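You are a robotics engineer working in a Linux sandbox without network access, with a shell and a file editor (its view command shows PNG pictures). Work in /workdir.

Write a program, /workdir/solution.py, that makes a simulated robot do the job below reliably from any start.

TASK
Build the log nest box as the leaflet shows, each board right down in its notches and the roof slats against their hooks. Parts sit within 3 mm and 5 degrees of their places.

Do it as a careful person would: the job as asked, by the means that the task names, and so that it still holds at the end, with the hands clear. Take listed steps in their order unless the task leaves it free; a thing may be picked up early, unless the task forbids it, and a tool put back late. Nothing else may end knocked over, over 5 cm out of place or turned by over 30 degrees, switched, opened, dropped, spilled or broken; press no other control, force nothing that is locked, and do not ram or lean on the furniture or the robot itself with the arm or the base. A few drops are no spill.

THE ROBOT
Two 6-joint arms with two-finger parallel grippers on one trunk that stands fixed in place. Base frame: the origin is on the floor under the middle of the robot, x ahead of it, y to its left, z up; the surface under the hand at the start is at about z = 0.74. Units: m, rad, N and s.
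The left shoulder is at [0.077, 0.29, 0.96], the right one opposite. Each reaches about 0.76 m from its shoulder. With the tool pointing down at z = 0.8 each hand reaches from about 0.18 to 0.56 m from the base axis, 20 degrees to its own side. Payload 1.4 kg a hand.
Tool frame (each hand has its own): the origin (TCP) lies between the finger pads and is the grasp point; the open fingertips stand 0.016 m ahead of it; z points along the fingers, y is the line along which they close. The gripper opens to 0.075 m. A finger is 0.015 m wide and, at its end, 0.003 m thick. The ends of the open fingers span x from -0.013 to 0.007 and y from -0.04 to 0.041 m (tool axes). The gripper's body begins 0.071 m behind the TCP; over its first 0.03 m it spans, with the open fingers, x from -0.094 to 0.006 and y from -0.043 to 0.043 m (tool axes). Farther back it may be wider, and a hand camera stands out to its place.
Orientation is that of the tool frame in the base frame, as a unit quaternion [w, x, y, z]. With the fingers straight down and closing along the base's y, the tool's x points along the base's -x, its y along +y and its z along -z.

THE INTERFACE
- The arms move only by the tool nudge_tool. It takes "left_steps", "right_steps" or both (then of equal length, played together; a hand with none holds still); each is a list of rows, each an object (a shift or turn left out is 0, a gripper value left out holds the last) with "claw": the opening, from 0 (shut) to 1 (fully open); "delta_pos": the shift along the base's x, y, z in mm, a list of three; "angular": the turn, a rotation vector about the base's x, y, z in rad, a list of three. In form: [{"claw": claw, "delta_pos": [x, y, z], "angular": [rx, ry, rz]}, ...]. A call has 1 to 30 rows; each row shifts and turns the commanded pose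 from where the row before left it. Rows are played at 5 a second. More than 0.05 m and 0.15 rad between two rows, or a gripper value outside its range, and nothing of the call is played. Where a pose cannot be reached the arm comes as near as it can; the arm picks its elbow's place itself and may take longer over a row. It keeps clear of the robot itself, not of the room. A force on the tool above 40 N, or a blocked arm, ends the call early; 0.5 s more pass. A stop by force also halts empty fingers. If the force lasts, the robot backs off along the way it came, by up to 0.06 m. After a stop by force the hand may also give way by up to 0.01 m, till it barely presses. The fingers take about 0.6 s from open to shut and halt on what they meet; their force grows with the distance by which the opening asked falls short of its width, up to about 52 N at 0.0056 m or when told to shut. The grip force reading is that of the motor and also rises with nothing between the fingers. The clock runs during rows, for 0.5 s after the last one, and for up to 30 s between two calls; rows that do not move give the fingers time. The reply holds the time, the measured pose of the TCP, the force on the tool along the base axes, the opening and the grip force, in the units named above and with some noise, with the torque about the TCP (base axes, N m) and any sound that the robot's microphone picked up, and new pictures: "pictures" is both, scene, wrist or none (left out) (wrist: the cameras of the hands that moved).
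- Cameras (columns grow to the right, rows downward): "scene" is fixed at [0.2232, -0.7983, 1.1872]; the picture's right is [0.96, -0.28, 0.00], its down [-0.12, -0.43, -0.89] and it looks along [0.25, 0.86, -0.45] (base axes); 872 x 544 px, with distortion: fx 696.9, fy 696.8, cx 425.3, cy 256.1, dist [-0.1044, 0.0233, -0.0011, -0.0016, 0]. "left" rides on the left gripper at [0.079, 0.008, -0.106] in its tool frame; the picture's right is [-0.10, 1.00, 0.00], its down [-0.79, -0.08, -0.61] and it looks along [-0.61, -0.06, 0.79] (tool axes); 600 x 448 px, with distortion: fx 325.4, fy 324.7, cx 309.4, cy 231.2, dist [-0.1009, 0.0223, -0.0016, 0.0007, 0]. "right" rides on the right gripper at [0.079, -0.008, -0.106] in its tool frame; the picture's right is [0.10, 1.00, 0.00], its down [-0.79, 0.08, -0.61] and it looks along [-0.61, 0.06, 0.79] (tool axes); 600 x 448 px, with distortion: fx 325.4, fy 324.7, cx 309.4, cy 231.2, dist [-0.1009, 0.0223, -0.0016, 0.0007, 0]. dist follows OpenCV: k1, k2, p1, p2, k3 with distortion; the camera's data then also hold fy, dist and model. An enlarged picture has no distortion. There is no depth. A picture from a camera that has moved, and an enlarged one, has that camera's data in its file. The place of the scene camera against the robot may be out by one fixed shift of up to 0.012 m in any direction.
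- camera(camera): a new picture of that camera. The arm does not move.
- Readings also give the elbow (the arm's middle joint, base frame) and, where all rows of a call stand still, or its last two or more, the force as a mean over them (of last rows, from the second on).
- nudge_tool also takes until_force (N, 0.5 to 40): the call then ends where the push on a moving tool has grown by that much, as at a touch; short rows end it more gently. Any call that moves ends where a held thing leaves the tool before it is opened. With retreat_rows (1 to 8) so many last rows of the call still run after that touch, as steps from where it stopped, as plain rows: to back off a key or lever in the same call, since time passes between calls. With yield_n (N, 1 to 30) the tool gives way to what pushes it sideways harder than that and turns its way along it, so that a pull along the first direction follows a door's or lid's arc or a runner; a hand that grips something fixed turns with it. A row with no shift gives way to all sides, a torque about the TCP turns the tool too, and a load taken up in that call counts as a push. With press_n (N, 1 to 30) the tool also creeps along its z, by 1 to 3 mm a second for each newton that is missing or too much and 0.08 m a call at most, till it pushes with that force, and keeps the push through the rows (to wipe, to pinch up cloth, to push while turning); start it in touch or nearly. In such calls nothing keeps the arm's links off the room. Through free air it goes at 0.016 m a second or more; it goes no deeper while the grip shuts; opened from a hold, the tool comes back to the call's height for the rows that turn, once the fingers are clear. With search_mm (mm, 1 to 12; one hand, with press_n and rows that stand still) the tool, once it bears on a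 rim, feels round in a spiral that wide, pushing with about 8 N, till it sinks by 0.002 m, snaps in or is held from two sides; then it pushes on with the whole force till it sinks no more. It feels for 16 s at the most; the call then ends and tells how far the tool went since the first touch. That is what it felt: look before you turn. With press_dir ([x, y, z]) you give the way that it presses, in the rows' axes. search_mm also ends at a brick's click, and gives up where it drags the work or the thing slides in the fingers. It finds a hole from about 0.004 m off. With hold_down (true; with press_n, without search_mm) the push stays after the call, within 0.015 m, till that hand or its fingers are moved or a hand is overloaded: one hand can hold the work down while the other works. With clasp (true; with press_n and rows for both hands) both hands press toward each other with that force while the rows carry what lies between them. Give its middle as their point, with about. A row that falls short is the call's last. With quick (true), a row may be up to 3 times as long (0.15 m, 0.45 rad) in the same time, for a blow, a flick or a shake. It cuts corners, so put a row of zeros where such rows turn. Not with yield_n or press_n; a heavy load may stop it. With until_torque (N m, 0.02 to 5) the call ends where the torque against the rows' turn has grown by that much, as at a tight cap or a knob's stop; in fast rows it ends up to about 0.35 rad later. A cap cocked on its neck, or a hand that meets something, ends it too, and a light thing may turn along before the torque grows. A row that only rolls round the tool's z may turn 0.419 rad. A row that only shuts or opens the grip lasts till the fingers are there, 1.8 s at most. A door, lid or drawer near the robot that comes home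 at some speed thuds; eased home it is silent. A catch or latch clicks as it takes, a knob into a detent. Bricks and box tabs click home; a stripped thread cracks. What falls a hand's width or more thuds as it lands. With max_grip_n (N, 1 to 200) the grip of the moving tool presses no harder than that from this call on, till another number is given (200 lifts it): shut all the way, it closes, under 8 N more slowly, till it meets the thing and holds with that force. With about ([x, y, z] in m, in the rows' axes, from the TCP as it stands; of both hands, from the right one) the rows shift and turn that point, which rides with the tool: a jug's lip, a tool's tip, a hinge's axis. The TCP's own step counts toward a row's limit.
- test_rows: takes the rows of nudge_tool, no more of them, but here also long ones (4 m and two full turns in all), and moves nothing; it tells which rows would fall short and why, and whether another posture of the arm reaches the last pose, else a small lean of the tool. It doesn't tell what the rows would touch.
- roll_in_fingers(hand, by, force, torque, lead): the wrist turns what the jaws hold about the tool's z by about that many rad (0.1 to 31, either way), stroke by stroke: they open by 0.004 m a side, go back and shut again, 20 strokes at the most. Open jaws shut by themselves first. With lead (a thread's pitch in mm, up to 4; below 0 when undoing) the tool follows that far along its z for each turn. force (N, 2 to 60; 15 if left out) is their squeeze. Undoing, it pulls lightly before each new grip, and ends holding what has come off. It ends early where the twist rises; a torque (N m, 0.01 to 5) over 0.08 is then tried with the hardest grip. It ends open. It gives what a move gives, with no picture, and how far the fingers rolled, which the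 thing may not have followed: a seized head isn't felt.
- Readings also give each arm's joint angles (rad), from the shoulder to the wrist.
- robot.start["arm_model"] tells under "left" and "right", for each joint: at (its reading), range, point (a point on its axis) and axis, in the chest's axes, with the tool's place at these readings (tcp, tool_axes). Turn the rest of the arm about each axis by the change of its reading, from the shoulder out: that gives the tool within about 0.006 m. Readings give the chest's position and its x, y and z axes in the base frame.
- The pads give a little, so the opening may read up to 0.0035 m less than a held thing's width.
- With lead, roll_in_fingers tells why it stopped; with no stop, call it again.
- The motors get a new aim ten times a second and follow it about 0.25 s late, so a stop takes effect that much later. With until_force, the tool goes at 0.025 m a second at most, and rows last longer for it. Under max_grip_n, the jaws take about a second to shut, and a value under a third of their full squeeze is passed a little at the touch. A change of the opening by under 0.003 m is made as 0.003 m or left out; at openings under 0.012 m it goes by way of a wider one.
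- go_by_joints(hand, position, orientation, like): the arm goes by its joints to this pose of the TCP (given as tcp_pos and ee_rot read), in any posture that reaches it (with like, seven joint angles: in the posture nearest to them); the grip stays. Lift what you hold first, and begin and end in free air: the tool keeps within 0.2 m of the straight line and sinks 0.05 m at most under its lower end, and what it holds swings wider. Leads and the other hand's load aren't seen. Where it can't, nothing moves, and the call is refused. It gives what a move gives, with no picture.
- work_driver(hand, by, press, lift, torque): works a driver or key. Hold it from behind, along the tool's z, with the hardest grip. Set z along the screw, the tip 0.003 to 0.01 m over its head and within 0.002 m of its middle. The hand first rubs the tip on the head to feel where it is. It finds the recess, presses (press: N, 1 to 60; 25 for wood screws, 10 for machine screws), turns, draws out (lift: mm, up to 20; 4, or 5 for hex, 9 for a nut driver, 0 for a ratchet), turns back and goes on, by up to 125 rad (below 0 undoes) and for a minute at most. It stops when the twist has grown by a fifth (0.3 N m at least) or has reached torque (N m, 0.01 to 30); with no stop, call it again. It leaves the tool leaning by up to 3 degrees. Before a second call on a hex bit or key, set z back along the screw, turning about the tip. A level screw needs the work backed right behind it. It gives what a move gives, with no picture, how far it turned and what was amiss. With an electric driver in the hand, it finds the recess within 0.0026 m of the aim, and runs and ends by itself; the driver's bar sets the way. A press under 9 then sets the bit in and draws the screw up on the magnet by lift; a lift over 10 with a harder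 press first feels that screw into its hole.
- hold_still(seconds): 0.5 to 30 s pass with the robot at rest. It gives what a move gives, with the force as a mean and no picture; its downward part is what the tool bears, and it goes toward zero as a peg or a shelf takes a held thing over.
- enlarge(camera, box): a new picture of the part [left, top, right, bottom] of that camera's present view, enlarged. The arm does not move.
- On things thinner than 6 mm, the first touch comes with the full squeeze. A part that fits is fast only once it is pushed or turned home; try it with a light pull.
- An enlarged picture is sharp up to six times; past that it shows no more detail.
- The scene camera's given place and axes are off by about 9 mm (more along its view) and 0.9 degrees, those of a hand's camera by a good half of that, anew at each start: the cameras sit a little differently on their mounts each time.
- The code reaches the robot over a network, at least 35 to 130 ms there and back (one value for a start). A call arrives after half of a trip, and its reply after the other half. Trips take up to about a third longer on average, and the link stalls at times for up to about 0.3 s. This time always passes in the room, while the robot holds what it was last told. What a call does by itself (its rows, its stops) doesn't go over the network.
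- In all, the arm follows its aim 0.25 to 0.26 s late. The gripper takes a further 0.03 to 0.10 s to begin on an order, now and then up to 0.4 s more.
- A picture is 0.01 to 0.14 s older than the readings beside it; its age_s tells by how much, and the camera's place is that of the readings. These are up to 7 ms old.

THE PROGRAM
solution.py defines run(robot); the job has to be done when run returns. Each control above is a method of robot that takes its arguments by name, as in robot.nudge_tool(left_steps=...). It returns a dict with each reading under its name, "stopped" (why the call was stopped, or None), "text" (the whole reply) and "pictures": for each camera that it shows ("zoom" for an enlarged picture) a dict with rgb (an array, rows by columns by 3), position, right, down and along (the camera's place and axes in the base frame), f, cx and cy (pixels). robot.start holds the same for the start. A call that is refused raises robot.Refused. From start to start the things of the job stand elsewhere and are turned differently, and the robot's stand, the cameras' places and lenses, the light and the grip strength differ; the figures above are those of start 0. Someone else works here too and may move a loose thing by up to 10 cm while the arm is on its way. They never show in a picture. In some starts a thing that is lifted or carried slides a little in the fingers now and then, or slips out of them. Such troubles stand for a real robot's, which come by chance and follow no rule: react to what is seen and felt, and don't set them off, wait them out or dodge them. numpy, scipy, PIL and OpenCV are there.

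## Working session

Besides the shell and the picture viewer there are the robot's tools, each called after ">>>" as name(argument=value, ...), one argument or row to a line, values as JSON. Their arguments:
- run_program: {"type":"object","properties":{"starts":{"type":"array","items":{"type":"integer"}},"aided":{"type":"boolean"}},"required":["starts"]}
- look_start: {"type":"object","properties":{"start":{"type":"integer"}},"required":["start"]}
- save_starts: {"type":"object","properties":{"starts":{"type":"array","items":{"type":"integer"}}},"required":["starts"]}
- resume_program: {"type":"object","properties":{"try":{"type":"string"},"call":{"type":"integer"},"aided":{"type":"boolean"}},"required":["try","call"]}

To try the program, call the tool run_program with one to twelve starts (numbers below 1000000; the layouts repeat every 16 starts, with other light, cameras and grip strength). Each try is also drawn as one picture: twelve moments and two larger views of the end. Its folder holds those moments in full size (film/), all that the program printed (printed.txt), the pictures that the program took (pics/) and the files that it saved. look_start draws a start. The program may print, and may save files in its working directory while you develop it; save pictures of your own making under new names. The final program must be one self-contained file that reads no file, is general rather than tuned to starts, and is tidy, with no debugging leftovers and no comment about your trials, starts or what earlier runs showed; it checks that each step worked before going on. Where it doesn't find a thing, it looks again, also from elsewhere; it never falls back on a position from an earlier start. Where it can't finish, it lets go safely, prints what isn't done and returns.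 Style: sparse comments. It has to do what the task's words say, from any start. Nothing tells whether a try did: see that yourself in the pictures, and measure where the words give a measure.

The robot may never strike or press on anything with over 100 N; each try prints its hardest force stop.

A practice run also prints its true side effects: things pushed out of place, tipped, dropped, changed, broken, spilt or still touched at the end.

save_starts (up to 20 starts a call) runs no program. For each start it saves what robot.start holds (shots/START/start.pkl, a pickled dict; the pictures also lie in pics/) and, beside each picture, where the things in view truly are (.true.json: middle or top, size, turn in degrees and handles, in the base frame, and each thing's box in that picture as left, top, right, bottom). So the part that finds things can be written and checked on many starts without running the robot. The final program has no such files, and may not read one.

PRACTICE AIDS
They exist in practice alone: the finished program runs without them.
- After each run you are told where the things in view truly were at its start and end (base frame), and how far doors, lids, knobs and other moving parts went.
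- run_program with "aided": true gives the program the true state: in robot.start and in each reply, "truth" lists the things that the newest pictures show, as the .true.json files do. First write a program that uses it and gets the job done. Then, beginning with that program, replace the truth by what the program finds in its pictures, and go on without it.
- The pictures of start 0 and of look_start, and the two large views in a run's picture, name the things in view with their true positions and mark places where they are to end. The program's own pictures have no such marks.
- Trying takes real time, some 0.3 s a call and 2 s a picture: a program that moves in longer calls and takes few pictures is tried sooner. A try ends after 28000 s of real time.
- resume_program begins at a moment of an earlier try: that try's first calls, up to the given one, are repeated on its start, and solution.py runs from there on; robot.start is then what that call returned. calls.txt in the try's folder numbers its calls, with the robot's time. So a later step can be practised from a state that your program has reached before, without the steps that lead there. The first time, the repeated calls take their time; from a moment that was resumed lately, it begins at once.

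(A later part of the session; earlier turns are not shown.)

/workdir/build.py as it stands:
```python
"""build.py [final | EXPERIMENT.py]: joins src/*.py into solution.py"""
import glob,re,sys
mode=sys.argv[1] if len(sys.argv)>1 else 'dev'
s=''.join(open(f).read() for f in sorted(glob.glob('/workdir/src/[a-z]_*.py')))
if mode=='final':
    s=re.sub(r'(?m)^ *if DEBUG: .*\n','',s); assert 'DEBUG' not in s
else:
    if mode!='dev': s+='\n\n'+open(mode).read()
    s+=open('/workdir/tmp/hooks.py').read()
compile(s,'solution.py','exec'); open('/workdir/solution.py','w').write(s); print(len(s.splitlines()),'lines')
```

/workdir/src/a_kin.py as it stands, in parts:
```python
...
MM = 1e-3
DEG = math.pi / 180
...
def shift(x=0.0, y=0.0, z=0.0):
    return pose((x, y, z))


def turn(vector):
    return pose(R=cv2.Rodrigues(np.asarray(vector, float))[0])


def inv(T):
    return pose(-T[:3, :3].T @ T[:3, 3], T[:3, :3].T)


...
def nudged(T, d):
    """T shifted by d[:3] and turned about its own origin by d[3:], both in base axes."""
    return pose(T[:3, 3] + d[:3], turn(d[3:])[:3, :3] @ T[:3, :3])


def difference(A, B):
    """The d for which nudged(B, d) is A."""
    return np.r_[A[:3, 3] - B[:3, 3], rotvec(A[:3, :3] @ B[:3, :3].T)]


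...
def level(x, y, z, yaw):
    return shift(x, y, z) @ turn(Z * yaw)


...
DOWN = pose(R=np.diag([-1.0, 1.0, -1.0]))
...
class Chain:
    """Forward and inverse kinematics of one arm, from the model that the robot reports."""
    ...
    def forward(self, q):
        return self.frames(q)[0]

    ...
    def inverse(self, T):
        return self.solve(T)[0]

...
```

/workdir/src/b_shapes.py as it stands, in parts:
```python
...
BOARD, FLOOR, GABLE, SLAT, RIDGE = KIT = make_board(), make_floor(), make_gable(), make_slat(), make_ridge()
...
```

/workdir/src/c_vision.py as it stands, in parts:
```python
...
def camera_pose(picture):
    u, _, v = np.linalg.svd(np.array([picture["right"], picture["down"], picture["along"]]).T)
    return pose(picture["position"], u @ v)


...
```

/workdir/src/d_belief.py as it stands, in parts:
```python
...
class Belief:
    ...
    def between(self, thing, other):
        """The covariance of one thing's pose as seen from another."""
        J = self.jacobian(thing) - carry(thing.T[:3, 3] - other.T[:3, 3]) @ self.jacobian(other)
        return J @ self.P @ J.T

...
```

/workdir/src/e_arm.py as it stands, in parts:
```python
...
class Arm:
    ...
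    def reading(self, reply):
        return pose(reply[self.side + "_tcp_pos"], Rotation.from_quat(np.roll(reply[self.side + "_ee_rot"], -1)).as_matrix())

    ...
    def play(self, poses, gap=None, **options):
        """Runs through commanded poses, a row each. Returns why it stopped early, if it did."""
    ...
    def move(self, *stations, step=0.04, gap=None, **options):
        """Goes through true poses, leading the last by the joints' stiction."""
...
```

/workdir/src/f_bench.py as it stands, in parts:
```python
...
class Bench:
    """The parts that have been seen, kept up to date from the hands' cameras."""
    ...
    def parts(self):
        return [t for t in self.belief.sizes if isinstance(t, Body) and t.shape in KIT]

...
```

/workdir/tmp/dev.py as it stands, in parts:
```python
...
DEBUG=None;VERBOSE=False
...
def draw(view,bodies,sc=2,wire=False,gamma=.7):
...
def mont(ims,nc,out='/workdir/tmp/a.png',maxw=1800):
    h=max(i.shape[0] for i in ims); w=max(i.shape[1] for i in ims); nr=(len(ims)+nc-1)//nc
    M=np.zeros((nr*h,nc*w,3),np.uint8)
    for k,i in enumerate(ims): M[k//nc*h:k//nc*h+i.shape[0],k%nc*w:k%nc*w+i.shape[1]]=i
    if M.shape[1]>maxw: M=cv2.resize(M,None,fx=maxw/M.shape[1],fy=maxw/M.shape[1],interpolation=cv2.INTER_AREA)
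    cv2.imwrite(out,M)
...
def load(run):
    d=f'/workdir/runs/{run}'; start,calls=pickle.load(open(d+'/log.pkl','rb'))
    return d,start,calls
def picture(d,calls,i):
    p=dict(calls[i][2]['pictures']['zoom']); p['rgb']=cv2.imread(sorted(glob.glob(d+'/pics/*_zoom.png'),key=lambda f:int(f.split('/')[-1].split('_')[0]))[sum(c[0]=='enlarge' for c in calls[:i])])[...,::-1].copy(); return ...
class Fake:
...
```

View /workdir/tmp/a.png

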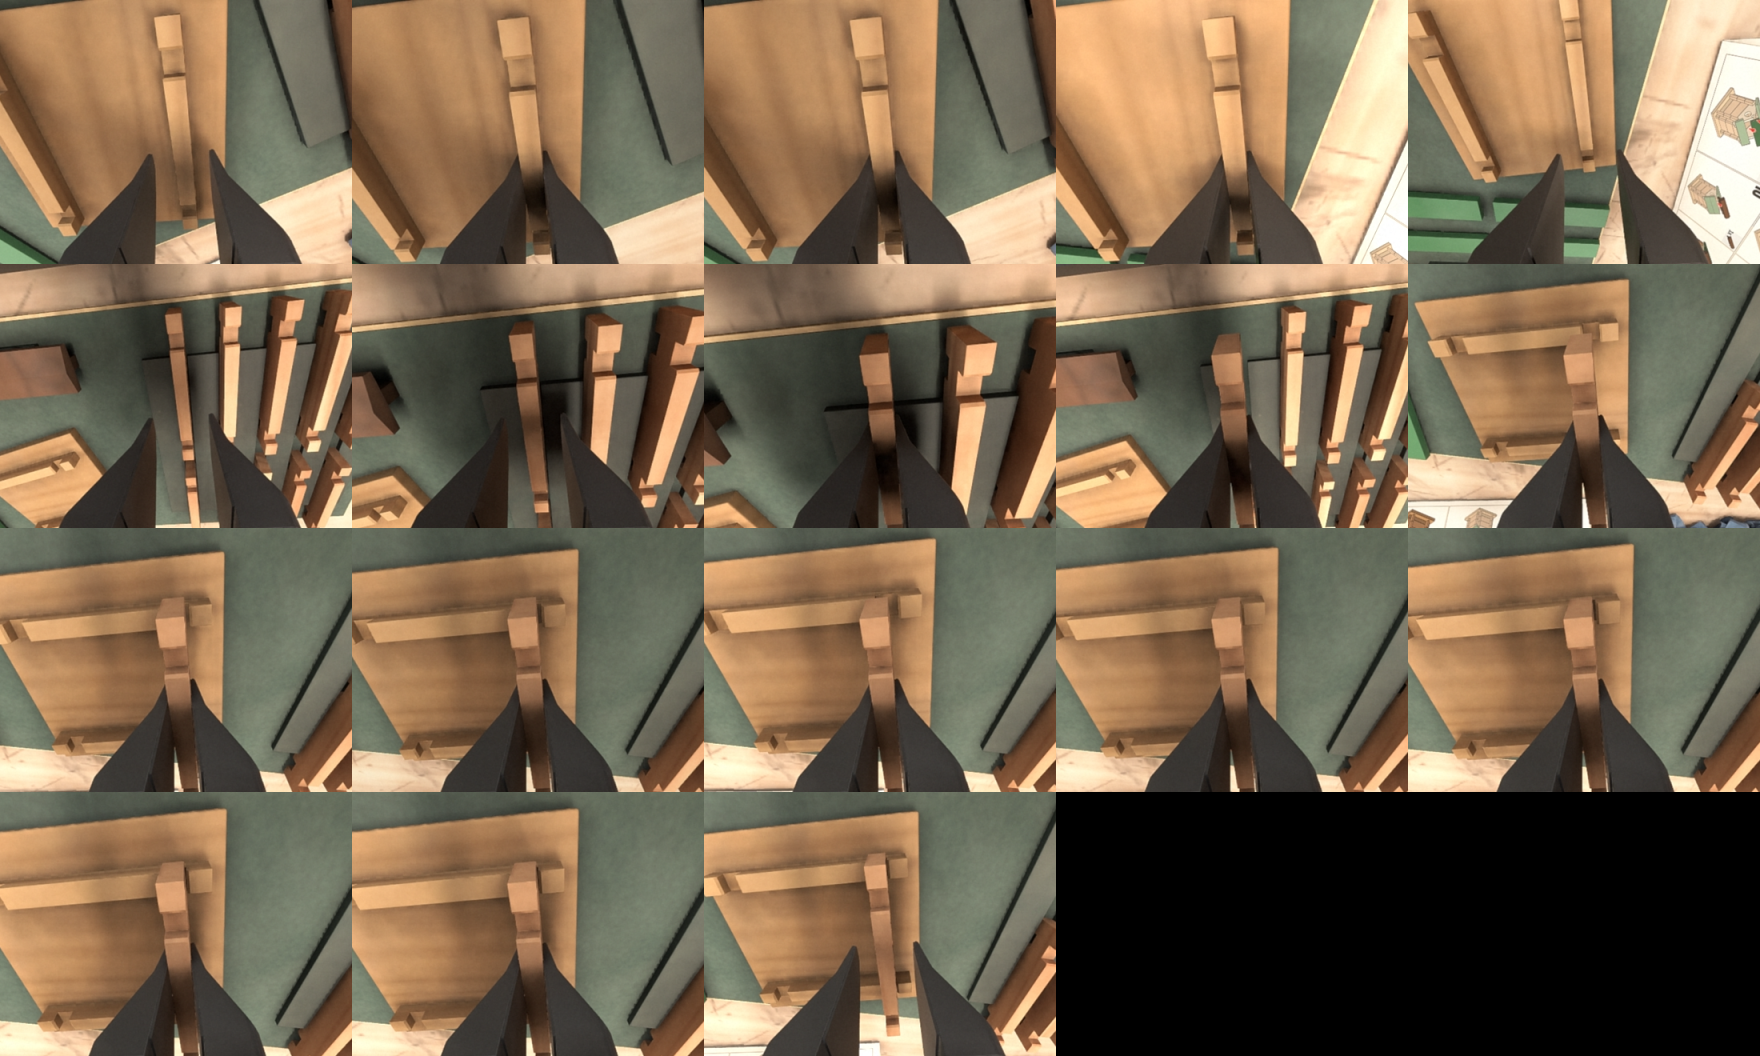

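```bash
cd /workdir && cat > tmp/t24.py <<'E'
exec(open('/workdir/tmp/dev.py').read())
np.set_printoptions(precision=1,suppress=True,linewidth=200,formatter={'float':lambda x:'%6.1f'%x})
d,start,calls=load(sys.argv[1]);B=Bench(Fake(start))
cmd={a.side:a.command for a in B.arms};q0={a.side:a.q for a in B.arms}
for i,c in enumerate(calls):
    if c[0]!='nudge_tool': continue
    a=B.arms['right_steps' in c[1]];s=a.side;c0=a.chain.inverse(cmd[s])
    for r in c[1][s+'_steps']: cmd[s]=nudged(cmd[s],np.r_[np.array(r['delta_pos'])*MM,r['angular']])
    q=a.chain.inverse(a.reading(c[2]));qc=a.chain.inverse(cmd[s])
    print('%3d %s %2d'%(i+1,s[0],len(c[1][s+'_steps'])),'moved',np.clip((q-q0[s])*1000,-999,999),'lead',(qc-q)*1000);q0[s]=q
    if c[2]['stopped']: cmd[s]=a.reading(c[2])
E
python3 tmp/t24.py 009_start0
```

```text
  3 r 13 moved [-999.0 -206.4  265.1  -32.5    7.0 -656.3] lead [  -3.4  -12.0   10.7   -5.2   -1.0   -4.2]
  4 l  5 moved [-211.7 -477.3  494.9   -3.9    2.8 -384.0] lead [   2.8    0.1   -1.6   -7.3    6.5    0.3]
  6 l  7 moved [  84.7  578.5 -657.2 -139.2  -98.1 -433.0] lead [  -0.0   -0.9    4.4   -4.9   -6.8  -10.3]
  8 l  9 moved [-842.5 -465.8  549.0   88.4   41.2 -139.3] lead [  -6.4  -11.0   11.0   -2.1   -2.0   -3.7]
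 10 l 12 moved [ 979.4  879.9 -865.9  -38.0   -6.4  546.8] lead [   4.7   -3.7   11.9   -2.1    6.4    5.5]
 12 l  3 moved [   4.4   48.4  218.4 -262.0   -3.6    2.4] lead [   0.9    9.4    4.0   -3.6   -2.6    2.9]
 14 l  2 moved [   2.8   21.5   26.6  -37.6   -5.6    2.6] lead [  -1.6    5.8    2.0   -3.6   -1.3   -0.0]
 15 l  2 moved [  -2.0   -2.8  -14.0    1.9    5.0   -4.0] lead [  -2.3  -12.1    1.7   -4.8    2.1   -0.8]
 16 l  1 moved [  -2.6   -6.9   10.9   -4.5   -1.9   -0.1] lead [   0.2  -10.2    4.7   -1.4    4.7    5.1]
 18 l  2 moved [  -1.7   40.9   27.0  -61.2    1.9    5.8] lead [   1.5    6.3    6.8   -7.1    4.1    1.3]
 19 l  1 moved [   1.5    0.7    0.6   -5.6   -0.8   -8.6] lead [   0.5    5.1    5.5   -4.4    6.2    2.3]
 20 l  1 moved [   1.4    2.8   -1.3    3.5    2.7    3.5] lead [  -0.9    2.3    6.9   -7.9    3.5   -1.2]
 22 l  2 moved [  -1.3  -22.5  -40.3   78.6    9.4    2.2] lead [  -2.1  -35.9   -7.3   12.8   -6.3    1.5]
 24 l  8 moved [ 131.2  489.9 -963.4  451.4    0.7 -740.1] lead [   1.5  -29.9   24.2    8.0  -10.6   -5.7]
 26 l  2 moved [   6.5  -56.9  185.3 -132.9   -5.5    4.0] lead [  -1.3   -1.9    6.5   -4.6   -9.1  -11.7]
 27 l  1 moved [  -1.4    4.0   -5.2    1.3   -0.1   -1.4] lead [   0.1   -5.9   11.7   -5.9   -9.0  -10.3]
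 28 l  4 moved [  -5.3  -87.4 -204.9  200.6    3.9   -3.5] lead [  -1.9   37.8  -93.5  142.0   -8.3   -6.7]
 30 l 12 moved [-248.5 -999.0  999.0 -575.3   -9.1  999.0] lead [   5.4   -6.4   -4.1    4.2    1.4   11.0]
 32 l  3 moved [   6.2  170.2  147.7 -322.1   -2.3   12.4] lead [   4.7   -3.2    8.6    1.3   -0.7    1.4]
 33 l  1 moved [   4.5   -5.0   10.5    1.8    0.9   -7.8] lead [   6.2  -11.5   -1.9    7.7    5.0    3.7]
 35 l  2 moved [   8.8   90.9   47.0 -144.0    3.1   11.0] lead [   1.0    9.5   -4.5    3.3    3.1   -1.9]
 36 l  1 moved [  -3.4    6.5   -1.6    2.4   -3.7   -1.6] lead [   4.4    3.0   -2.9    0.9    6.8   -0.4]
 38 l  4 moved [   6.0 -240.1 -174.4  416.9    1.1    3.9] lead [  -9.8  -15.3   -2.8    5.7    0.9   -8.6]
 40 l  7 moved [ 157.5  677.4 -915.6  222.1   10.7  405.0] lead [  -3.4   10.6  -23.3   20.0   -0.8   -4.1]
 42 l  2 moved [  -6.7   59.4   73.1 -114.6  -10.8   -5.0] lead [  -3.9    4.0   -2.9    4.0   -0.5   -3.3]
 44 l  1 moved [  -1.0   17.7   -0.5  -14.4    0.1    0.9] lead [  -7.4   -3.4   10.0   -6.1   -6.0   -5.7]
 46 l  1 moved [  -6.5   -3.3  -10.3   -4.4   -2.6   -3.8] lead [  -4.6  -11.3    2.7   -0.8   -1.2   -2.9]
 48 l  1 moved [   4.4   -8.8   21.3    1.3    3.7    1.8] lead [   0.9   -5.5   -7.8    9.3    5.9    4.0]
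 50 l  2 moved [   0.3   13.9   -5.4  -10.0    1.3   -1.7] lead [   3.9   13.9   -1.1  -18.8    7.1    7.8]
 52 l  2 moved [   1.1   14.9   14.8  -28.5    1.5    1.0] lead [   4.2   24.4   11.9  -31.2    6.8   10.0]
 54 l  1 moved [   0.7    1.3    0.3   -1.6    0.0    0.7] lead [   5.2   44.0   22.9  -53.4    3.8   13.4]
 56 l  1 moved [   0.0   36.9   20.1  -42.7   -2.1   -0.4] lead [   5.2    7.1    2.8  -10.6    5.9   13.8]
 57 l  3 moved [  -6.1  -87.6  -99.8  190.7   -0.0   -6.2] lead [   2.1  -12.0    1.2   -2.5    0.1    1.7]
```

```bash
cd /workdir && cat > tmp/t25.py <<'E'
exec(open('/workdir/tmp/dev.py').read())
np.set_printoptions(precision=1,suppress=True,linewidth=200,formatter={'float':lambda x:'%5.1f'%x})
d,start,calls=load('009_start0');B=Bench(Fake(start));a=B.arms[0]
p=calls[4][2]['pictures']['zoom'];print({k:v for k,v in p.items() if k!='rgb'});print(calls[4][2].keys()); print(calls[4][2]['text'][:300])
for i,c in enumerate(calls[:-1]):
    if c[0]=='nudge_tool' and 'left_steps' in c[1] and calls[i+1][0]=='enlarge' and i%2:
        q=np.array(c[2]['left_joint angles'])[Chain.JOINTS];T=a.reading(c[2]);P=camera_pose(calls[i+1][2]['pictures']['zoom'])@inv(a.mount)
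        print(i+1,'fk-read',difference(a.chain.forward(q),T)*1000,'pic-read',difference(P,T)*1000,'pic-fk',difference(P,a.chain.forward(q))*1000)
print(a.chain.low.tolist(),a.chain.high.tolist())
E
python3 tmp/t25.py
```

```text
{'position': array([  0.1,   0.3,   1.1]), 'right': array([  0.3,   1.0,  -0.0]), 'down': array([  0.8,  -0.2,   0.6]), 'along': array([  0.6,  -0.2,  -0.8]), 'f': 288.4, 'cx': 309.2, 'cy': 229.1, 'age_s': 0.018}
dict_keys(['stopped', 'text', '0.89 times; it has an f, cx and cy of its own', 'pictures'])
0.89 times; it has an f, cx and cy of its own
4 fk-read [  0.2   0.0   0.1   0.4  -2.3  -0.7] pic-read [ -0.4   0.2   0.1   1.6  -2.0  -0.6] pic-fk [ -0.7   0.2  -0.0   1.3   0.2   0.1]
6 fk-read [ -0.2   0.2  -0.5   0.9   1.6  -0.0] pic-read [  0.4   0.6   0.2  -0.0  -3.3  -1.3] pic-fk [  0.7   0.4   0.7  -0.9  -4.9  -1.3]
8 fk-read [ -0.2  -0.2  -0.2   0.1  -0.7   0.7] pic-read [  0.0  -0.2  -0.5   0.6  -2.1   0.1] pic-fk [  0.2  -0.0  -0.3   0.5  -1.5  -0.6]
10 fk-read [ -0.4  -0.4  -0.4  -1.1  -0.2   0.2] pic-read [ -0.0   0.3  -0.4   0.3  -3.2  -0.2] pic-fk [  0.4   0.7  -0.0   1.4  -3.0  -0.4]
12 fk-read [ -0.4  -0.2  -0.5   1.3  -1.3   0.4] pic-read [ -0.2   0.3  -0.2   1.1  -4.2   0.6] pic-fk [  0.3   0.5   0.3  -0.2  -2.9   0.2]
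16 fk-read [ -0.7   0.5  -0.7   0.4   3.7   0.9] pic-read [ -0.1   0.2   0.0   0.3  -1.6   0.2] pic-fk [  0.6  -0.3   0.7  -0.1  -5.3  -0.8]
20 fk-read [ -0.3  -0.1  -0.4  -0.2   2.2  -0.7] pic-read [  0.1  -0.1   0.1   0.1  -1.3  -1.7] pic-fk [  0.4   0.0   0.5   0.3  -3.5  -1.0]
22 fk-read [  0.1   0.4   0.1   1.0  -0.7   0.9] pic-read [  0.1   0.6  -0.2   0.9  -2.3   0.6] pic-fk [  0.0   0.2  -0.3  -0.2  -1.7  -0.3]
24 fk-read [  0.0   0.2   0.3  -1.7  -0.0  -1.0] pic-read [ -0.1   0.4  -0.2  -2.2  -2.5  -0.6] pic-fk [ -0.1   0.2  -0.5  -0.4  -2.4   0.4]
28 fk-read [  0.3   0.1  -0.2   0.4  -0.1  -0.2] pic-read [ -0.4  -0.6   0.2  -0.7  -2.5  -2.0] pic-fk [ -0.8  -0.7   0.4  -1.1  -2.4  -1.8]
30 fk-read [  0.0  -0.2  -0.3  -0.7   0.1   1.2] pic-read [ -0.3   0.1   0.0   0.7  -0.7  -0.6] pic-fk [ -0.3   0.3   0.3   1.4  -0.8  -1.7]
36 fk-read [ -0.4  -0.1  -0.2   1.3  -0.1  -0.6] pic-read [ -0.5   0.0  -0.0   1.5  -1.3  -0.3] pic-fk [ -0.0   0.1   0.2   0.2  -1.2   0.3]
38 fk-read [ -0.6   0.1  -0.5   1.0   1.7  -2.5] pic-read [ -0.0  -0.2  -0.2   0.6  -1.3  -1.7] pic-fk [  0.5  -0.3   0.4  -0.4  -3.0   0.9]
40 fk-read [ -0.7  -0.1  -0.5  -0.0   2.7  -0.1] pic-read [ -0.3  -0.2  -0.1  -0.4   0.7  -0.6] pic-fk [  0.4  -0.1   0.4  -0.4  -1.9  -0.5]
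42 fk-read [ -0.4   0.1  -0.4   1.0   1.1   2.3] pic-read [ -0.2   0.6  -0.7   0.6   3.9   1.9] pic-fk [  0.1   0.6  -0.4  -0.3   2.8  -0.4]
44 fk-read [ -0.4   0.3  -0.5  -0.7   2.2   0.3] pic-read [  0.0   0.0  -0.3  -1.1  -0.0  -0.0] pic-fk [  0.4  -0.2   0.2  -0.3  -2.3  -0.4]
46 fk-read [  0.6   0.4  -0.2  -0.3  -1.8   0.8] pic-read [ -0.1  -0.1  -0.2  -0.5  -1.2   0.3] pic-fk [ -0.8  -0.4   0.0  -0.2   0.6  -0.4]
48 fk-read [ -0.2  -0.2  -0.1  -0.5   1.0  -0.8] pic-read [ -0.7   0.3  -0.3   2.4   2.8  -0.6] pic-fk [ -0.5   0.5  -0.1   2.8   1.8   0.2]
50 fk-read [  0.0  -0.2  -0.1  -0.7  -0.5   1.2] pic-read [ -0.1  -0.3   0.0  -0.5  -0.6   0.5] pic-fk [ -0.2  -0.2   0.2   0.2  -0.1  -0.7]
52 fk-read [ -0.3   0.0   0.0  -0.8   0.3   0.3] pic-read [ -0.4   0.1  -0.0   0.6  -0.7  -0.0] pic-fk [ -0.0   0.1  -0.1   1.4  -1.1  -0.3]
54 fk-read [ -0.0   0.2  -0.2  -0.8   0.5   2.3] pic-read [ -0.4  -0.1  -0.3   0.2  -0.1   0.3] pic-fk [ -0.4  -0.2  -0.1   1.0  -0.6  -2.0]
[-2.58309, -1.53589, 0.03491, -1.53589, 0.03491, -2.05949] [3.01942, 2.05949, 3.05433, 1.53589, 3.10669, 2.05949]
```

```bash
cd /workdir && cat > tmp/exp6.py <<'E'
def tool(x,y,z,yaw=0,pitch=0,roll=0): return level(x,y,z,yaw*DEG)@DOWN@turn(Y*pitch*DEG)@turn(X*roll*DEG)
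def run(robot):
    B=Bench(robot); L,R=B.arms; rng=np.random.default_rng(1)
    R.move(tool(.22,-.5,.97,-45,0))
    for T in (tool(.42,.02,.86,20),tool(.28,.3,.85,0)):
        L.move(T); q0=L.chain.inverse(T)
        for k in range(36):
            q=q0+rng.uniform(-1,1,6)*[.01,.025,.025,.02,.012,.012]*(1 if k%4 else 2)
            L.play([L.chain.forward(q)]*(1+k%2))
            if k%3==0: robot.hold_still(seconds=.5 if k%2 else 2)
        for k in range(8):
            L.play([shift(z=.02)@T,shift(z=.02)@T]); L.play([shift(z=z)@T for z in ((.01,0),(.012,.005,.001,0))[k%2]])
        for k in range(8):
            q=q0+rng.uniform(-1,1,6)*.03; L.play([L.chain.forward(q)])
            w=np.array([.003,.011,.011,.006,.004,.004])
            L.play([L.chain.forward(q0+w*a) for a in ((2.4,2.4,-2,-2,1.6,1.6,-1.2,-1.2,.8,.8,0),(2.5,-2.2,1.9,-1.6,1.3,-1,.7,0))[k%2]])
E
python3 build.py tmp/exp6.py
```

```text
1066 lines
```

>>> run_program(
  starts=[5],
)

```text
start 5: the program ran to its end; ended at 203 s after 163 calls; force stops 0; side effects: none; picture: runs/010_start5/film.png
truly, at the start (base frame, m): nest box floor middle [0.413, -0.022, 0.767], turned -160.0 degrees; notched wall board middle [0.316, 0.165, 0.77], turned -3.0 degrees; notched wall board middle [0.488, 0.156, 0.77], turned -3.0 degrees; notched wall board middle [0.318, 0.21, 0.77], turned -3.0 degrees; notched wall board middle [0.49, 0.201, 0.77], turned -3.0 degrees; notched wall board middle [0.321, 0.255, 0.77], turned -3.0 degrees; notched wall board middle [0.492, 0.246, 0.77], turned -3.0 degrees; notched wall board middle [0.323, 0.299, 0.77], turned -3.0 degrees; notched wall board middle [0.495, 0.291, 0.77], turned -3.0 degrees; notched wall board middle [0.325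, 0.344, 0.77], turned -3.0 degrees; notched wall board middle [0.497, 0.336, 0.77], turned -3.0 degrees; entrance gable middle [0.293, -0.355, 0.781], turned -3.0 degrees; plain gable middle [0.461, -0.363, 0.781], turned -3.0 degrees; green roof slat middle [0.3, -0.185, 0.757], turned -93.0 degrees; green roof slat middle [0.47, -0.193, 0.757], turned -93.0 degrees; green roof slat middle [0.296, -0.265, 0.757], turned -93.0 degrees
truly, at the end (base frame, m): nest box floor middle [0.413, -0.022, 0.767], turned -160.0 degrees; notched wall board middle [0.316, 0.165, 0.77], turned -3.0 degrees; notched wall board middle [0.488, 0.156, 0.77], turned -3.0 degrees; notched wall board middle [0.318, 0.21, 0.77], turned -3.0 degrees; notched wall board middle [0.49, 0.201, 0.77], turned -3.0 degrees; notched wall board middle [0.321, 0.255, 0.77], turned -3.0 degrees; notched wall board middle [0.492, 0.246, 0.77], turned -3.0 degrees; notched wall board middle [0.323, 0.299, 0.77], turned -3.0 degrees; notched wall board middle [0.495, 0.291, 0.77], turned -3.0 degrees; notched wall board middle [0.325, 0.344, 0.77], turned -3.0 degrees; notched wall board middle [0.497, 0.336, 0.77], turned -3.0 degrees; entrance gable middle [0.293, -0.355, 0.781], turned -3.0 degrees; plain gable middle [0.461, -0.363, 0.781], turned -3.0 degrees; green roof slat middle [0.3, -0.185, 0.757], turned -93.0 degrees; green roof slat middle [0.47, -0.193, 0.757], turned -93.0 degrees; green roof slat middle [0.296, -0.265, 0.757], turned -93.0 degrees
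calls 163, real 251 s, in calls 251 s
```

```bash
cd /workdir && cat > tmp/t26.py <<'E'
exec(open('/workdir/tmp/dev.py').read())
np.set_printoptions(precision=1,suppress=True,linewidth=200,formatter={'float':lambda x:'%5.1f'%x})
d,start,calls=load('010_start5');B=Bench(Fake(start));a=B.arms[0]
cmd=a.command;rec=[];qp=a.q
for i,c in enumerate(calls):
    if c[0]=='nudge_tool' and 'left_steps' not in c[1]: continue
    n=0
    if c[0]=='nudge_tool':
        n=len(c[1]['left_steps'])
        for r in c[1]['left_steps']: cmd=nudged(cmd,np.r_[np.array(r['delta_pos'])*MM,r['angular']])
    q=np.array(c[2]['left_joint angles'])[Chain.JOINTS];qc=a.chain.inverse(cmd)
    rec.append((i,n,c[1].get('seconds',0),(q-qp)*1000,(qc-q)*1000,difference(a.reading(c[2]),cmd)*1000,(qc-qp)*1000));qp=q
W,H=300,260
ims=[]
for half in (0,1):
  R=rec[half*81+1:half*81+49]
  for j in range(6):
    im=np.full((H,W,3),255,np.uint8);cv2.line(im,(W//2,0),(W//2,H),(200,200,200));
    for y in range(-20,21,5): cv2.line(im,(0,H//2-y*6),(W,H//2-y*6),(230,230,230) if y else (150,150,150))
    for x in (-40,-20,20,40): cv2.line(im,(W//2+x*3,0),(W//2+x*3,H),(230,230,230))
    for r in R: cv2.circle(im,(int(W/2+3*r[3][j]),int(H/2-6*r[4][j])),3,[(0,160,0),(0,0,255),(255,0,0)][r[1]],-1)
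    ims.append(im)
mont(ims,6)
for half in (0,1):
  print('holds');[print(r[2],r[3]) for r in rec[half*81+1:half*81+49] if r[1]==0][:0] if half==0 else 0
  print('descents');[print(r[1],r[4],r[5]) for r in rec[half*81+50:half*81+65:2]]
  print('dither');[print(r[1],r[4],r[5]) for r in rec[half*81+66:half*81+81:2]]
E
python3 tmp/t26.py
```

```text
holds
2 [ -2.0   3.0  -4.0   6.0  -2.0   0.0]
0.5 [  0.0   0.0   0.0   0.0   0.0   0.0]
2 [  2.0   0.0   0.0  -2.0   0.0   0.0]
0.5 [  0.0   0.0   0.0   0.0  -1.0   0.0]
2 [  0.0   0.0   0.0  -2.0  -1.0   0.0]
0.5 [  0.0   0.0   0.0   0.0   0.0   0.0]
2 [ -1.0  -7.0   5.0  -5.0   0.0   5.0]
0.5 [  0.0   0.0   0.0   0.0   0.0   0.0]
2 [  0.0   1.0   0.0   1.0   0.0   2.0]
0.5 [  0.0   0.0   0.0   0.0   0.0   0.0]
2 [  0.0   0.0   0.0   0.0   0.0   0.0]
0.5 [  0.0   1.0   2.0   2.0   2.0   0.0]
descents
2 [ -1.3  -9.8  10.4  -6.0  -2.2  -1.2] [  0.2  -0.5  -1.6   5.6   3.0   0.6]
4 [ -1.3  -7.8  10.4  -9.0  -2.2  -1.2] [ -0.1   0.0  -0.8   5.6   3.0   0.6]
2 [ -1.3  -6.8  19.4  -8.0  -2.2  -1.2] [  1.9  -1.3   1.6  -0.9  -6.3   0.6]
4 [  0.7  -7.8  17.4 -13.0  -2.2  -1.2] [  0.5   0.1   1.2   3.9   0.7   2.6]
2 [ -1.3  -4.8  17.4  -9.0  -2.2  -1.2] [  1.1  -0.8   1.7   0.7  -3.9   0.6]
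4 [  0.7  -2.8   1.4  -4.0  -2.2  -1.2] [ -0.9   0.8  -0.8   3.6   2.7   0.6]
2 [ -1.3   4.2  -3.6  -1.0  -2.2  -1.2] [ -0.9   0.0   1.6   2.7  -3.6   0.6]
4 [  0.7   4.2   0.4  -2.0  -2.2  -1.2] [ -0.4   0.4   1.6   0.3  -2.0   0.6]
dither
11 [ -1.2  -0.0  -5.2   0.8  -2.2   0.9] [ -1.4   0.7  -0.8   3.6   2.7  -1.3]
8 [ -1.2   2.0 -12.2  11.8  -0.2  -2.1] [ -0.5  -0.4  -1.9  -2.0  -0.3   2.6]
11 [  2.8  -8.0  -3.2   0.8  -0.2   0.9] [ -0.8   1.6  -4.3   6.5   9.3   0.6]
8 [ -1.2  -7.0  -1.2   5.8  -0.2  -1.1] [ -0.3  -0.4  -3.3   2.0   0.3  -1.3]
11 [ -2.2  -8.0   5.8  -1.2  -2.2  -1.1] [ -0.4  -0.9  -2.6   3.9   0.7  -1.3]
8 [  0.8  -3.0  -8.2   5.8  -2.2  -1.1] [ -0.2   1.4  -3.1   3.6   2.7   2.6]
11 [  0.8 -17.0  29.8 -13.2  -0.2  -1.1] [  2.4  -1.3  -0.5   2.0   0.3   2.6]
8 [ -1.2 -10.0   7.8   0.8  -2.2  -1.1] [  0.8  -0.7  -2.8   2.0   0.3   0.6]
holds
descents
2 [  4.8  10.6  -0.5  -5.5  -0.2   6.8] [ -1.2   1.5   2.2   0.0  -2.0  -0.0]
4 [  6.8   4.6   1.5  -0.5  -0.2   6.8] [  0.3   2.3   1.0   0.0  -6.0  -0.0]
2 [ -0.2   1.6   1.5   1.5  -0.2   2.8] [  0.7   0.4   0.5   0.0  -4.0  -4.0]
4 [ -0.2   1.6   1.5   2.5  -0.2   1.8] [  0.4   0.1   0.4   0.0  -4.0  -2.0]
2 [ -2.2   3.6  -0.5   2.5  -0.2  -0.2] [  0.3   0.1   0.2   0.0  -4.0  -2.0]
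4 [ -2.2   3.6   1.5   1.5  -0.2   1.8] [  0.8  -0.4   1.0   0.0  -4.0  -4.0]
2 [ -0.2   3.6  -0.5   1.5  -0.2   1.8] [  0.1   0.1   0.6   0.0  -2.0  -2.0]
4 [ -0.2   1.6   2.5  -0.5  -0.2   1.8] [  1.1   0.1   0.8   0.0  -6.0  -2.0]
dither
11 [ -0.2   4.6 -12.5   2.5  -0.2  -3.2] [ -3.9  -0.2  -1.4   0.0   6.0   4.0]
8 [ -5.2  -2.4  -5.5   6.5  -0.2  -3.2] [ -1.4  -1.3  -1.7   0.0   2.0  -2.0]
11 [ -9.2  -2.4  -9.5   2.5  -0.2  -3.2] [ -3.1  -2.4  -2.1   0.0   8.0  -6.0]
8 [  1.8   3.6  -9.5   4.5   1.8   1.8] [ -2.2   0.1  -0.8  -2.0   2.0  -0.0]
11 [ -0.2   3.6  -7.5   2.5  -0.2  -2.2] [ -2.2  -0.3  -0.7   0.0   2.0   2.0]
8 [ -3.2   3.6  -4.5   1.5  -0.2  -2.2] [ -1.4  -0.8  -0.2   0.0   0.0  -2.0]
11 [ -0.2   1.6  -5.5  -5.5  -2.2  -0.2] [ -3.7   0.2  -0.3   2.0  10.0  -0.0]
8 [  2.8   3.6  -9.5   4.5   1.8   2.8] [ -2.5   0.5  -1.1  -2.0   2.0  -0.0]
```

View /workdir/tmp/a.png

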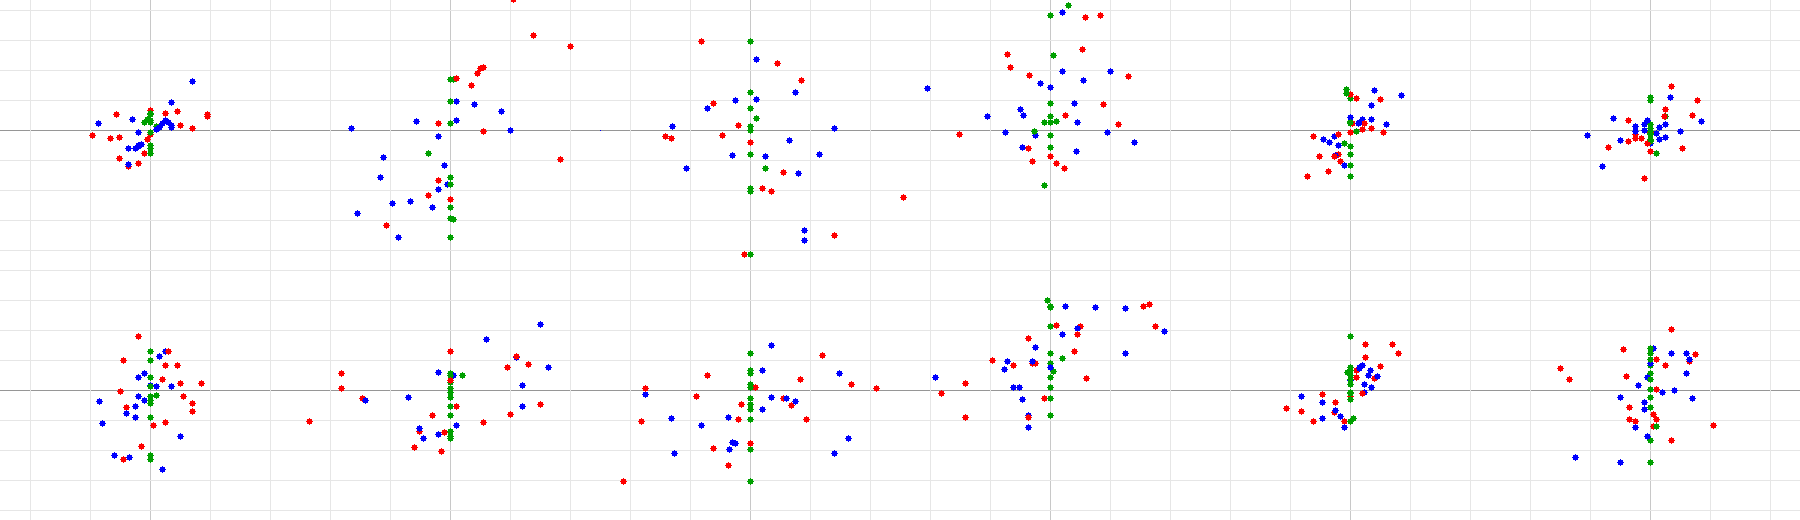

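```bash
cd /workdir && cat >> tmp/t26.py <<'E'
print('=====')
for half in (0,1):
  R=rec[half*81+1:half*81+49]
  for n in (0,1,2):
    e=np.array([r[5] for r in R if r[1]==n]);print(half,n,'mean',e.mean(0),'std',e.std(0))
  for k in range(1,len(R)):
    if R[k][1]==0 and R[k][2]==2: print('   before',R[k-1][5],'after 2s',R[k][5])
E
python3 tmp/t26.py | sed -n '/=====/,$p'; python3 - <<'E'
import pickle
s,c=pickle.load(open('/workdir/runs/010_start5/log.pkl','rb'))
t=[x[2]['clock'] for x in c]
print([(len(c[i][1].get('left_steps',[])),round(t[i]-t[i-1],1)) for i in range(2,40)])
print(c[5][2]['text'][-400:])
E
```

```text
=====
0 0 mean [ -0.8   0.3  -2.4   2.3   3.4  -0.2] std [  0.8   1.5   3.0   5.7   6.2   3.5]
0 1 mean [ -0.3  -0.2   0.2  -0.7  -3.0  -0.4] std [  1.4   1.6   3.3   6.6   9.1   4.1]
0 2 mean [ -0.6   0.2  -2.9   1.9   3.7  -0.0] std [  1.4   1.5   3.2   5.4   6.4   3.9]
   before [ -1.3   1.3   1.5  -2.6 -11.8   0.6] after 2s [ -1.7   2.0   0.9  -3.6  -5.9   2.6]
   before [ -2.0   1.1   1.6  -3.0   5.0   1.3] after 2s [ -2.1   0.7   1.9  -2.6   3.1   1.3]
   before [ -0.0   0.6  -2.4   0.1  10.3  -3.9] after 2s [  0.2   0.5  -2.2   0.1  10.3  -3.9]
   before [ -1.9   2.4  -5.2  13.8  10.7  -5.8] after 2s [ -1.0   2.5  -2.7   8.5   5.8   0.5]
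   before [  0.2  -2.6   1.4  -9.4 -10.4  -2.3] after 2s [ -0.3  -2.7   1.1  -7.8  -8.1  -0.3]
   before [  0.5   2.6  -5.0   8.0  -3.8   4.4] after 2s [  0.4   2.7  -5.3   7.7  -1.8   4.4]
1 0 mean [ -0.0  -0.6  -1.2  -1.0  -1.2  -1.7] std [  1.7   1.7   0.7   3.6   6.7   3.5]
1 1 mean [ -0.4  -0.3  -1.1  -1.1  -0.2  -0.9] std [  1.8   1.5   1.2   4.3   6.6   2.2]
1 2 mean [ -0.3  -0.5  -0.9  -0.3  -1.4  -2.1] std [  1.5   1.6   0.9   3.3   6.1   3.1]
   before [ -3.0  -0.5  -2.9  -2.1   1.5   2.5] after 2s [ -3.0  -0.6  -2.9  -2.1   1.5   2.5]
   before [  0.2  -4.4  -1.3  -8.2   0.6  -2.3] after 2s [  0.1  -4.4  -1.3  -8.2   0.6  -2.3]
   before [  1.3  -0.1  -1.3   3.3  -9.9   1.6] after 2s [  1.5   0.1  -1.4   5.3  -9.9   3.6]
   before [ -2.1   0.6  -1.2   5.0   8.1  -5.1] after 2s [ -2.1   0.9  -1.3   5.0   8.1  -5.1]
   before [  0.7   0.5  -0.9  -3.4  -0.2   2.2] after 2s [  0.6   0.3  -0.9  -3.4   1.8   2.2]
   before [  1.8   0.0   0.5  -0.6 -11.7  -1.0] after 2s [  1.3  -0.4   0.0  -0.6  -9.7  -1.0]
[(1, 0.8), (0, 2.5), (2, 1.0), (1, 0.8), (2, 1.0), (0, 1.1), (1, 0.8), (2, 0.9), (1, 1.0), (0, 2.6), (2, 1.0), (1, 0.7), (2, 1.2), (0, 1.1), (1, 0.8), (2, 1.1), (1, 0.7), (0, 2.6), (2, 1.0), (1, 0.8), (2, 1.0), (0, 1.1), (1, 0.7), (2, 1.2), (1, 0.8), (0, 2.6), (2, 1.0), (1, 0.8), (2, 0.9), (0, 1.1), (1, 0.8), (2, 1.0), (1, 0.7), (0, 2.6), (2, 1.0), (1, 0.8), (2, 1.0), (0, 1.0)]
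83, 0.924, 0.0]
right_force: [0.9, -0.4, -0.1]
right_torque: [0.02, 0.02, -0.03]
right_finger_gap: 0.0751
right_grip_force: 0.1
right_joint angles: [-0.881, 0.096, 0.0, 1.754, 1.29, 1.571, -0.094]
right_elbow: [0.0891, -0.3349, 1.2229]
left joints allow a turn about the tool's z of: [3.142, -1.047]
chest position: [0.0002, -0.0, 0.96]
chest axes: [[1.0, 0.0, 0.0], [0.0, 1.0, 0.0], [0.0, 0.0, 1.0]]
```

```bash
cd /workdir && cat >> tmp/dev.py <<'E'
class Replay:
    """plays back a run's replies, whatever is asked"""
    Refused=ValueError
    def __init__(s,run): s.d,s.start,s.calls=load(run); s.i=0
    def __getattr__(s,name):
        def call(**k):
            if s.i>=len(s.calls): raise EOFError
            c=s.calls[s.i]; assert c[0]==name,(s.i,c[0],name)
            r=dict(c[2])
            if name=='enlarge': r['pictures']={'zoom':picture(s.d,s.calls,s.i)}
            s.i+=1; return r
        return call
E
cat > tmp/t27.py <<'E'
exec(open('/workdir/tmp/dev.py').read())
exec(open('tmp/exp4.py').read())
r=Replay('009_start0');DEBUG=lambda *a:None
ims=[];old=Bench.follow
def follow(s,v):
    T=v.camera.T;arm=v.camera.parent;F=[p for p in s.parts if p.shape is FLOOR]
    if r.i in(29,31): ims.append(draw(v,s.parts,1.5))
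    sd=np.sqrt(np.diag(s.belief.between(arm,s.parts[0])))*1000 if s.parts else 0
    A=arm.T;out=old(s,v)
    if r.i in(29,31): ims.append(draw(v,s.parts,1.5))
    print(r.i,[p.shape.name[-5:] for p in out[0]].__len__(),'sd',sd,'step',difference(arm.T,A)*1000)
    if r.i in (9,29,35): print('   off',arm.errors[:6]*1000,'sag',arm.errors[6:12]*1000,'base',arm.errors[18:24]*1000)
    return out
Bench.follow=follow
try: run(r)
except Exception as e: print(repr(e))
mont(ims,2)
E
OMP_NUM_THREADS=1 python3 tmp/t27.py
```

```text
1 0 sd 0 step [0. 0. 0. 0. 0. 0.]
2 0 sd 0 step [0. 0. 0. 0. 0. 0.]
5 0 sd 0 step [0. 0. 0. 0. 0. 0.]
7 3 sd [ 5.03  6.93  7.23 14.37 21.4  10.64] step [  0.16   4.72   2.39   7.58   2.28 -17.73]
9 9 sd [ 3.02  3.44  2.11 10.07 10.82  9.77] step [  0.97  -2.52   1.56 -12.93  -5.48   2.78]
   off [ -4.27  -6.49   7.67  41.37  53.48 -18.1 ] sag [0.   1.18 1.37 6.14 0.79 0.  ] base [ 9.66 -4.13  0.26  3.34 -4.2   0.  ]
11 3 sd [2.23 1.96 2.7  8.34 9.12 8.99] step [-0.05  0.09  0.6   7.29 -2.36 -4.36]
13 2 sd [1.97 1.44 1.72 6.65 7.02 6.99] step [ 0.75  0.57 -0.16  4.01  0.35 -0.05]
17 2 sd [1.51 1.18 1.56 5.89 6.16 6.45] step [-0.18 -0.37 -0.6   0.52 -0.07  1.01]
29 1 sd [2.34 1.73 2.42 7.68 7.68 7.84] step [-0.19  0.56 -4.16  4.51  3.24 -0.18]
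   off [ -3.18  -9.57   1.96  52.34  55.32 -17.44] sag [0.   2.04 0.66 3.42 0.98 0.  ] base [ 9.78 -4.18 -2.13  4.84 -7.84  0.  ]
31 10 sd [1.71 1.51 1.65 7.85 8.29 8.17] step [-0.42  0.57 -0.7   5.69  1.72  1.54]
34 9 sd [1.49 1.05 1.36 6.4  6.59 6.52] step [ 0.6  -0.01  0.01 -0.74 -2.18  2.44]
37 7 sd [0.95 0.7  1.06 5.61 5.37 5.67] step [-0.2   0.14  0.23  1.6   0.63 -0.62]
39 9 sd [1.21 0.99 1.22 6.18 5.97 5.97] step [ 0.19 -0.07 -0.43 -0.76 -0.9  -0.23]
41 5 sd [1.64 1.26 1.77 6.92 6.43 6.68] step [ 0.84  0.1   0.9   3.42 -7.36 -2.25]
43 5 sd [1.45 1.09 1.67 6.16 5.73 5.86] step [ 0.46  0.26  0.77  3.81 -4.16  0.09]
45 4 sd [1.27 0.83 1.6  5.48 5.1  5.13] step [-0.45  0.31  0.35 -0.5   1.21  0.03]
47 4 sd [1.27 0.83 1.59 5.49 5.07 5.23] step [-0.52 -0.4  -0.47 -3.29  2.4  -0.6 ]
49 5 sd [1.25 0.82 1.57 5.53 5.06 5.2 ] step [ 0.38  0.15  0.32  0.68 -1.73 -0.45]
51 4 sd [1.24 0.78 1.56 5.41 4.97 5.06] step [-0.25  0.39  0.6   1.23  0.33 -0.4 ]
53 4 sd [1.23 0.79 1.56 5.49 5.02 5.14] step [ 0.02  0.11  0.29 -0.23  0.36 -0.91]
55 4 sd [1.19 0.75 1.54 5.33 4.86 4.99] step [ 0.12  0.18  0.5   0.84 -0.27  0.24]
KeyError(<__main__.Body object at 0x7fee50733cb0>)
```

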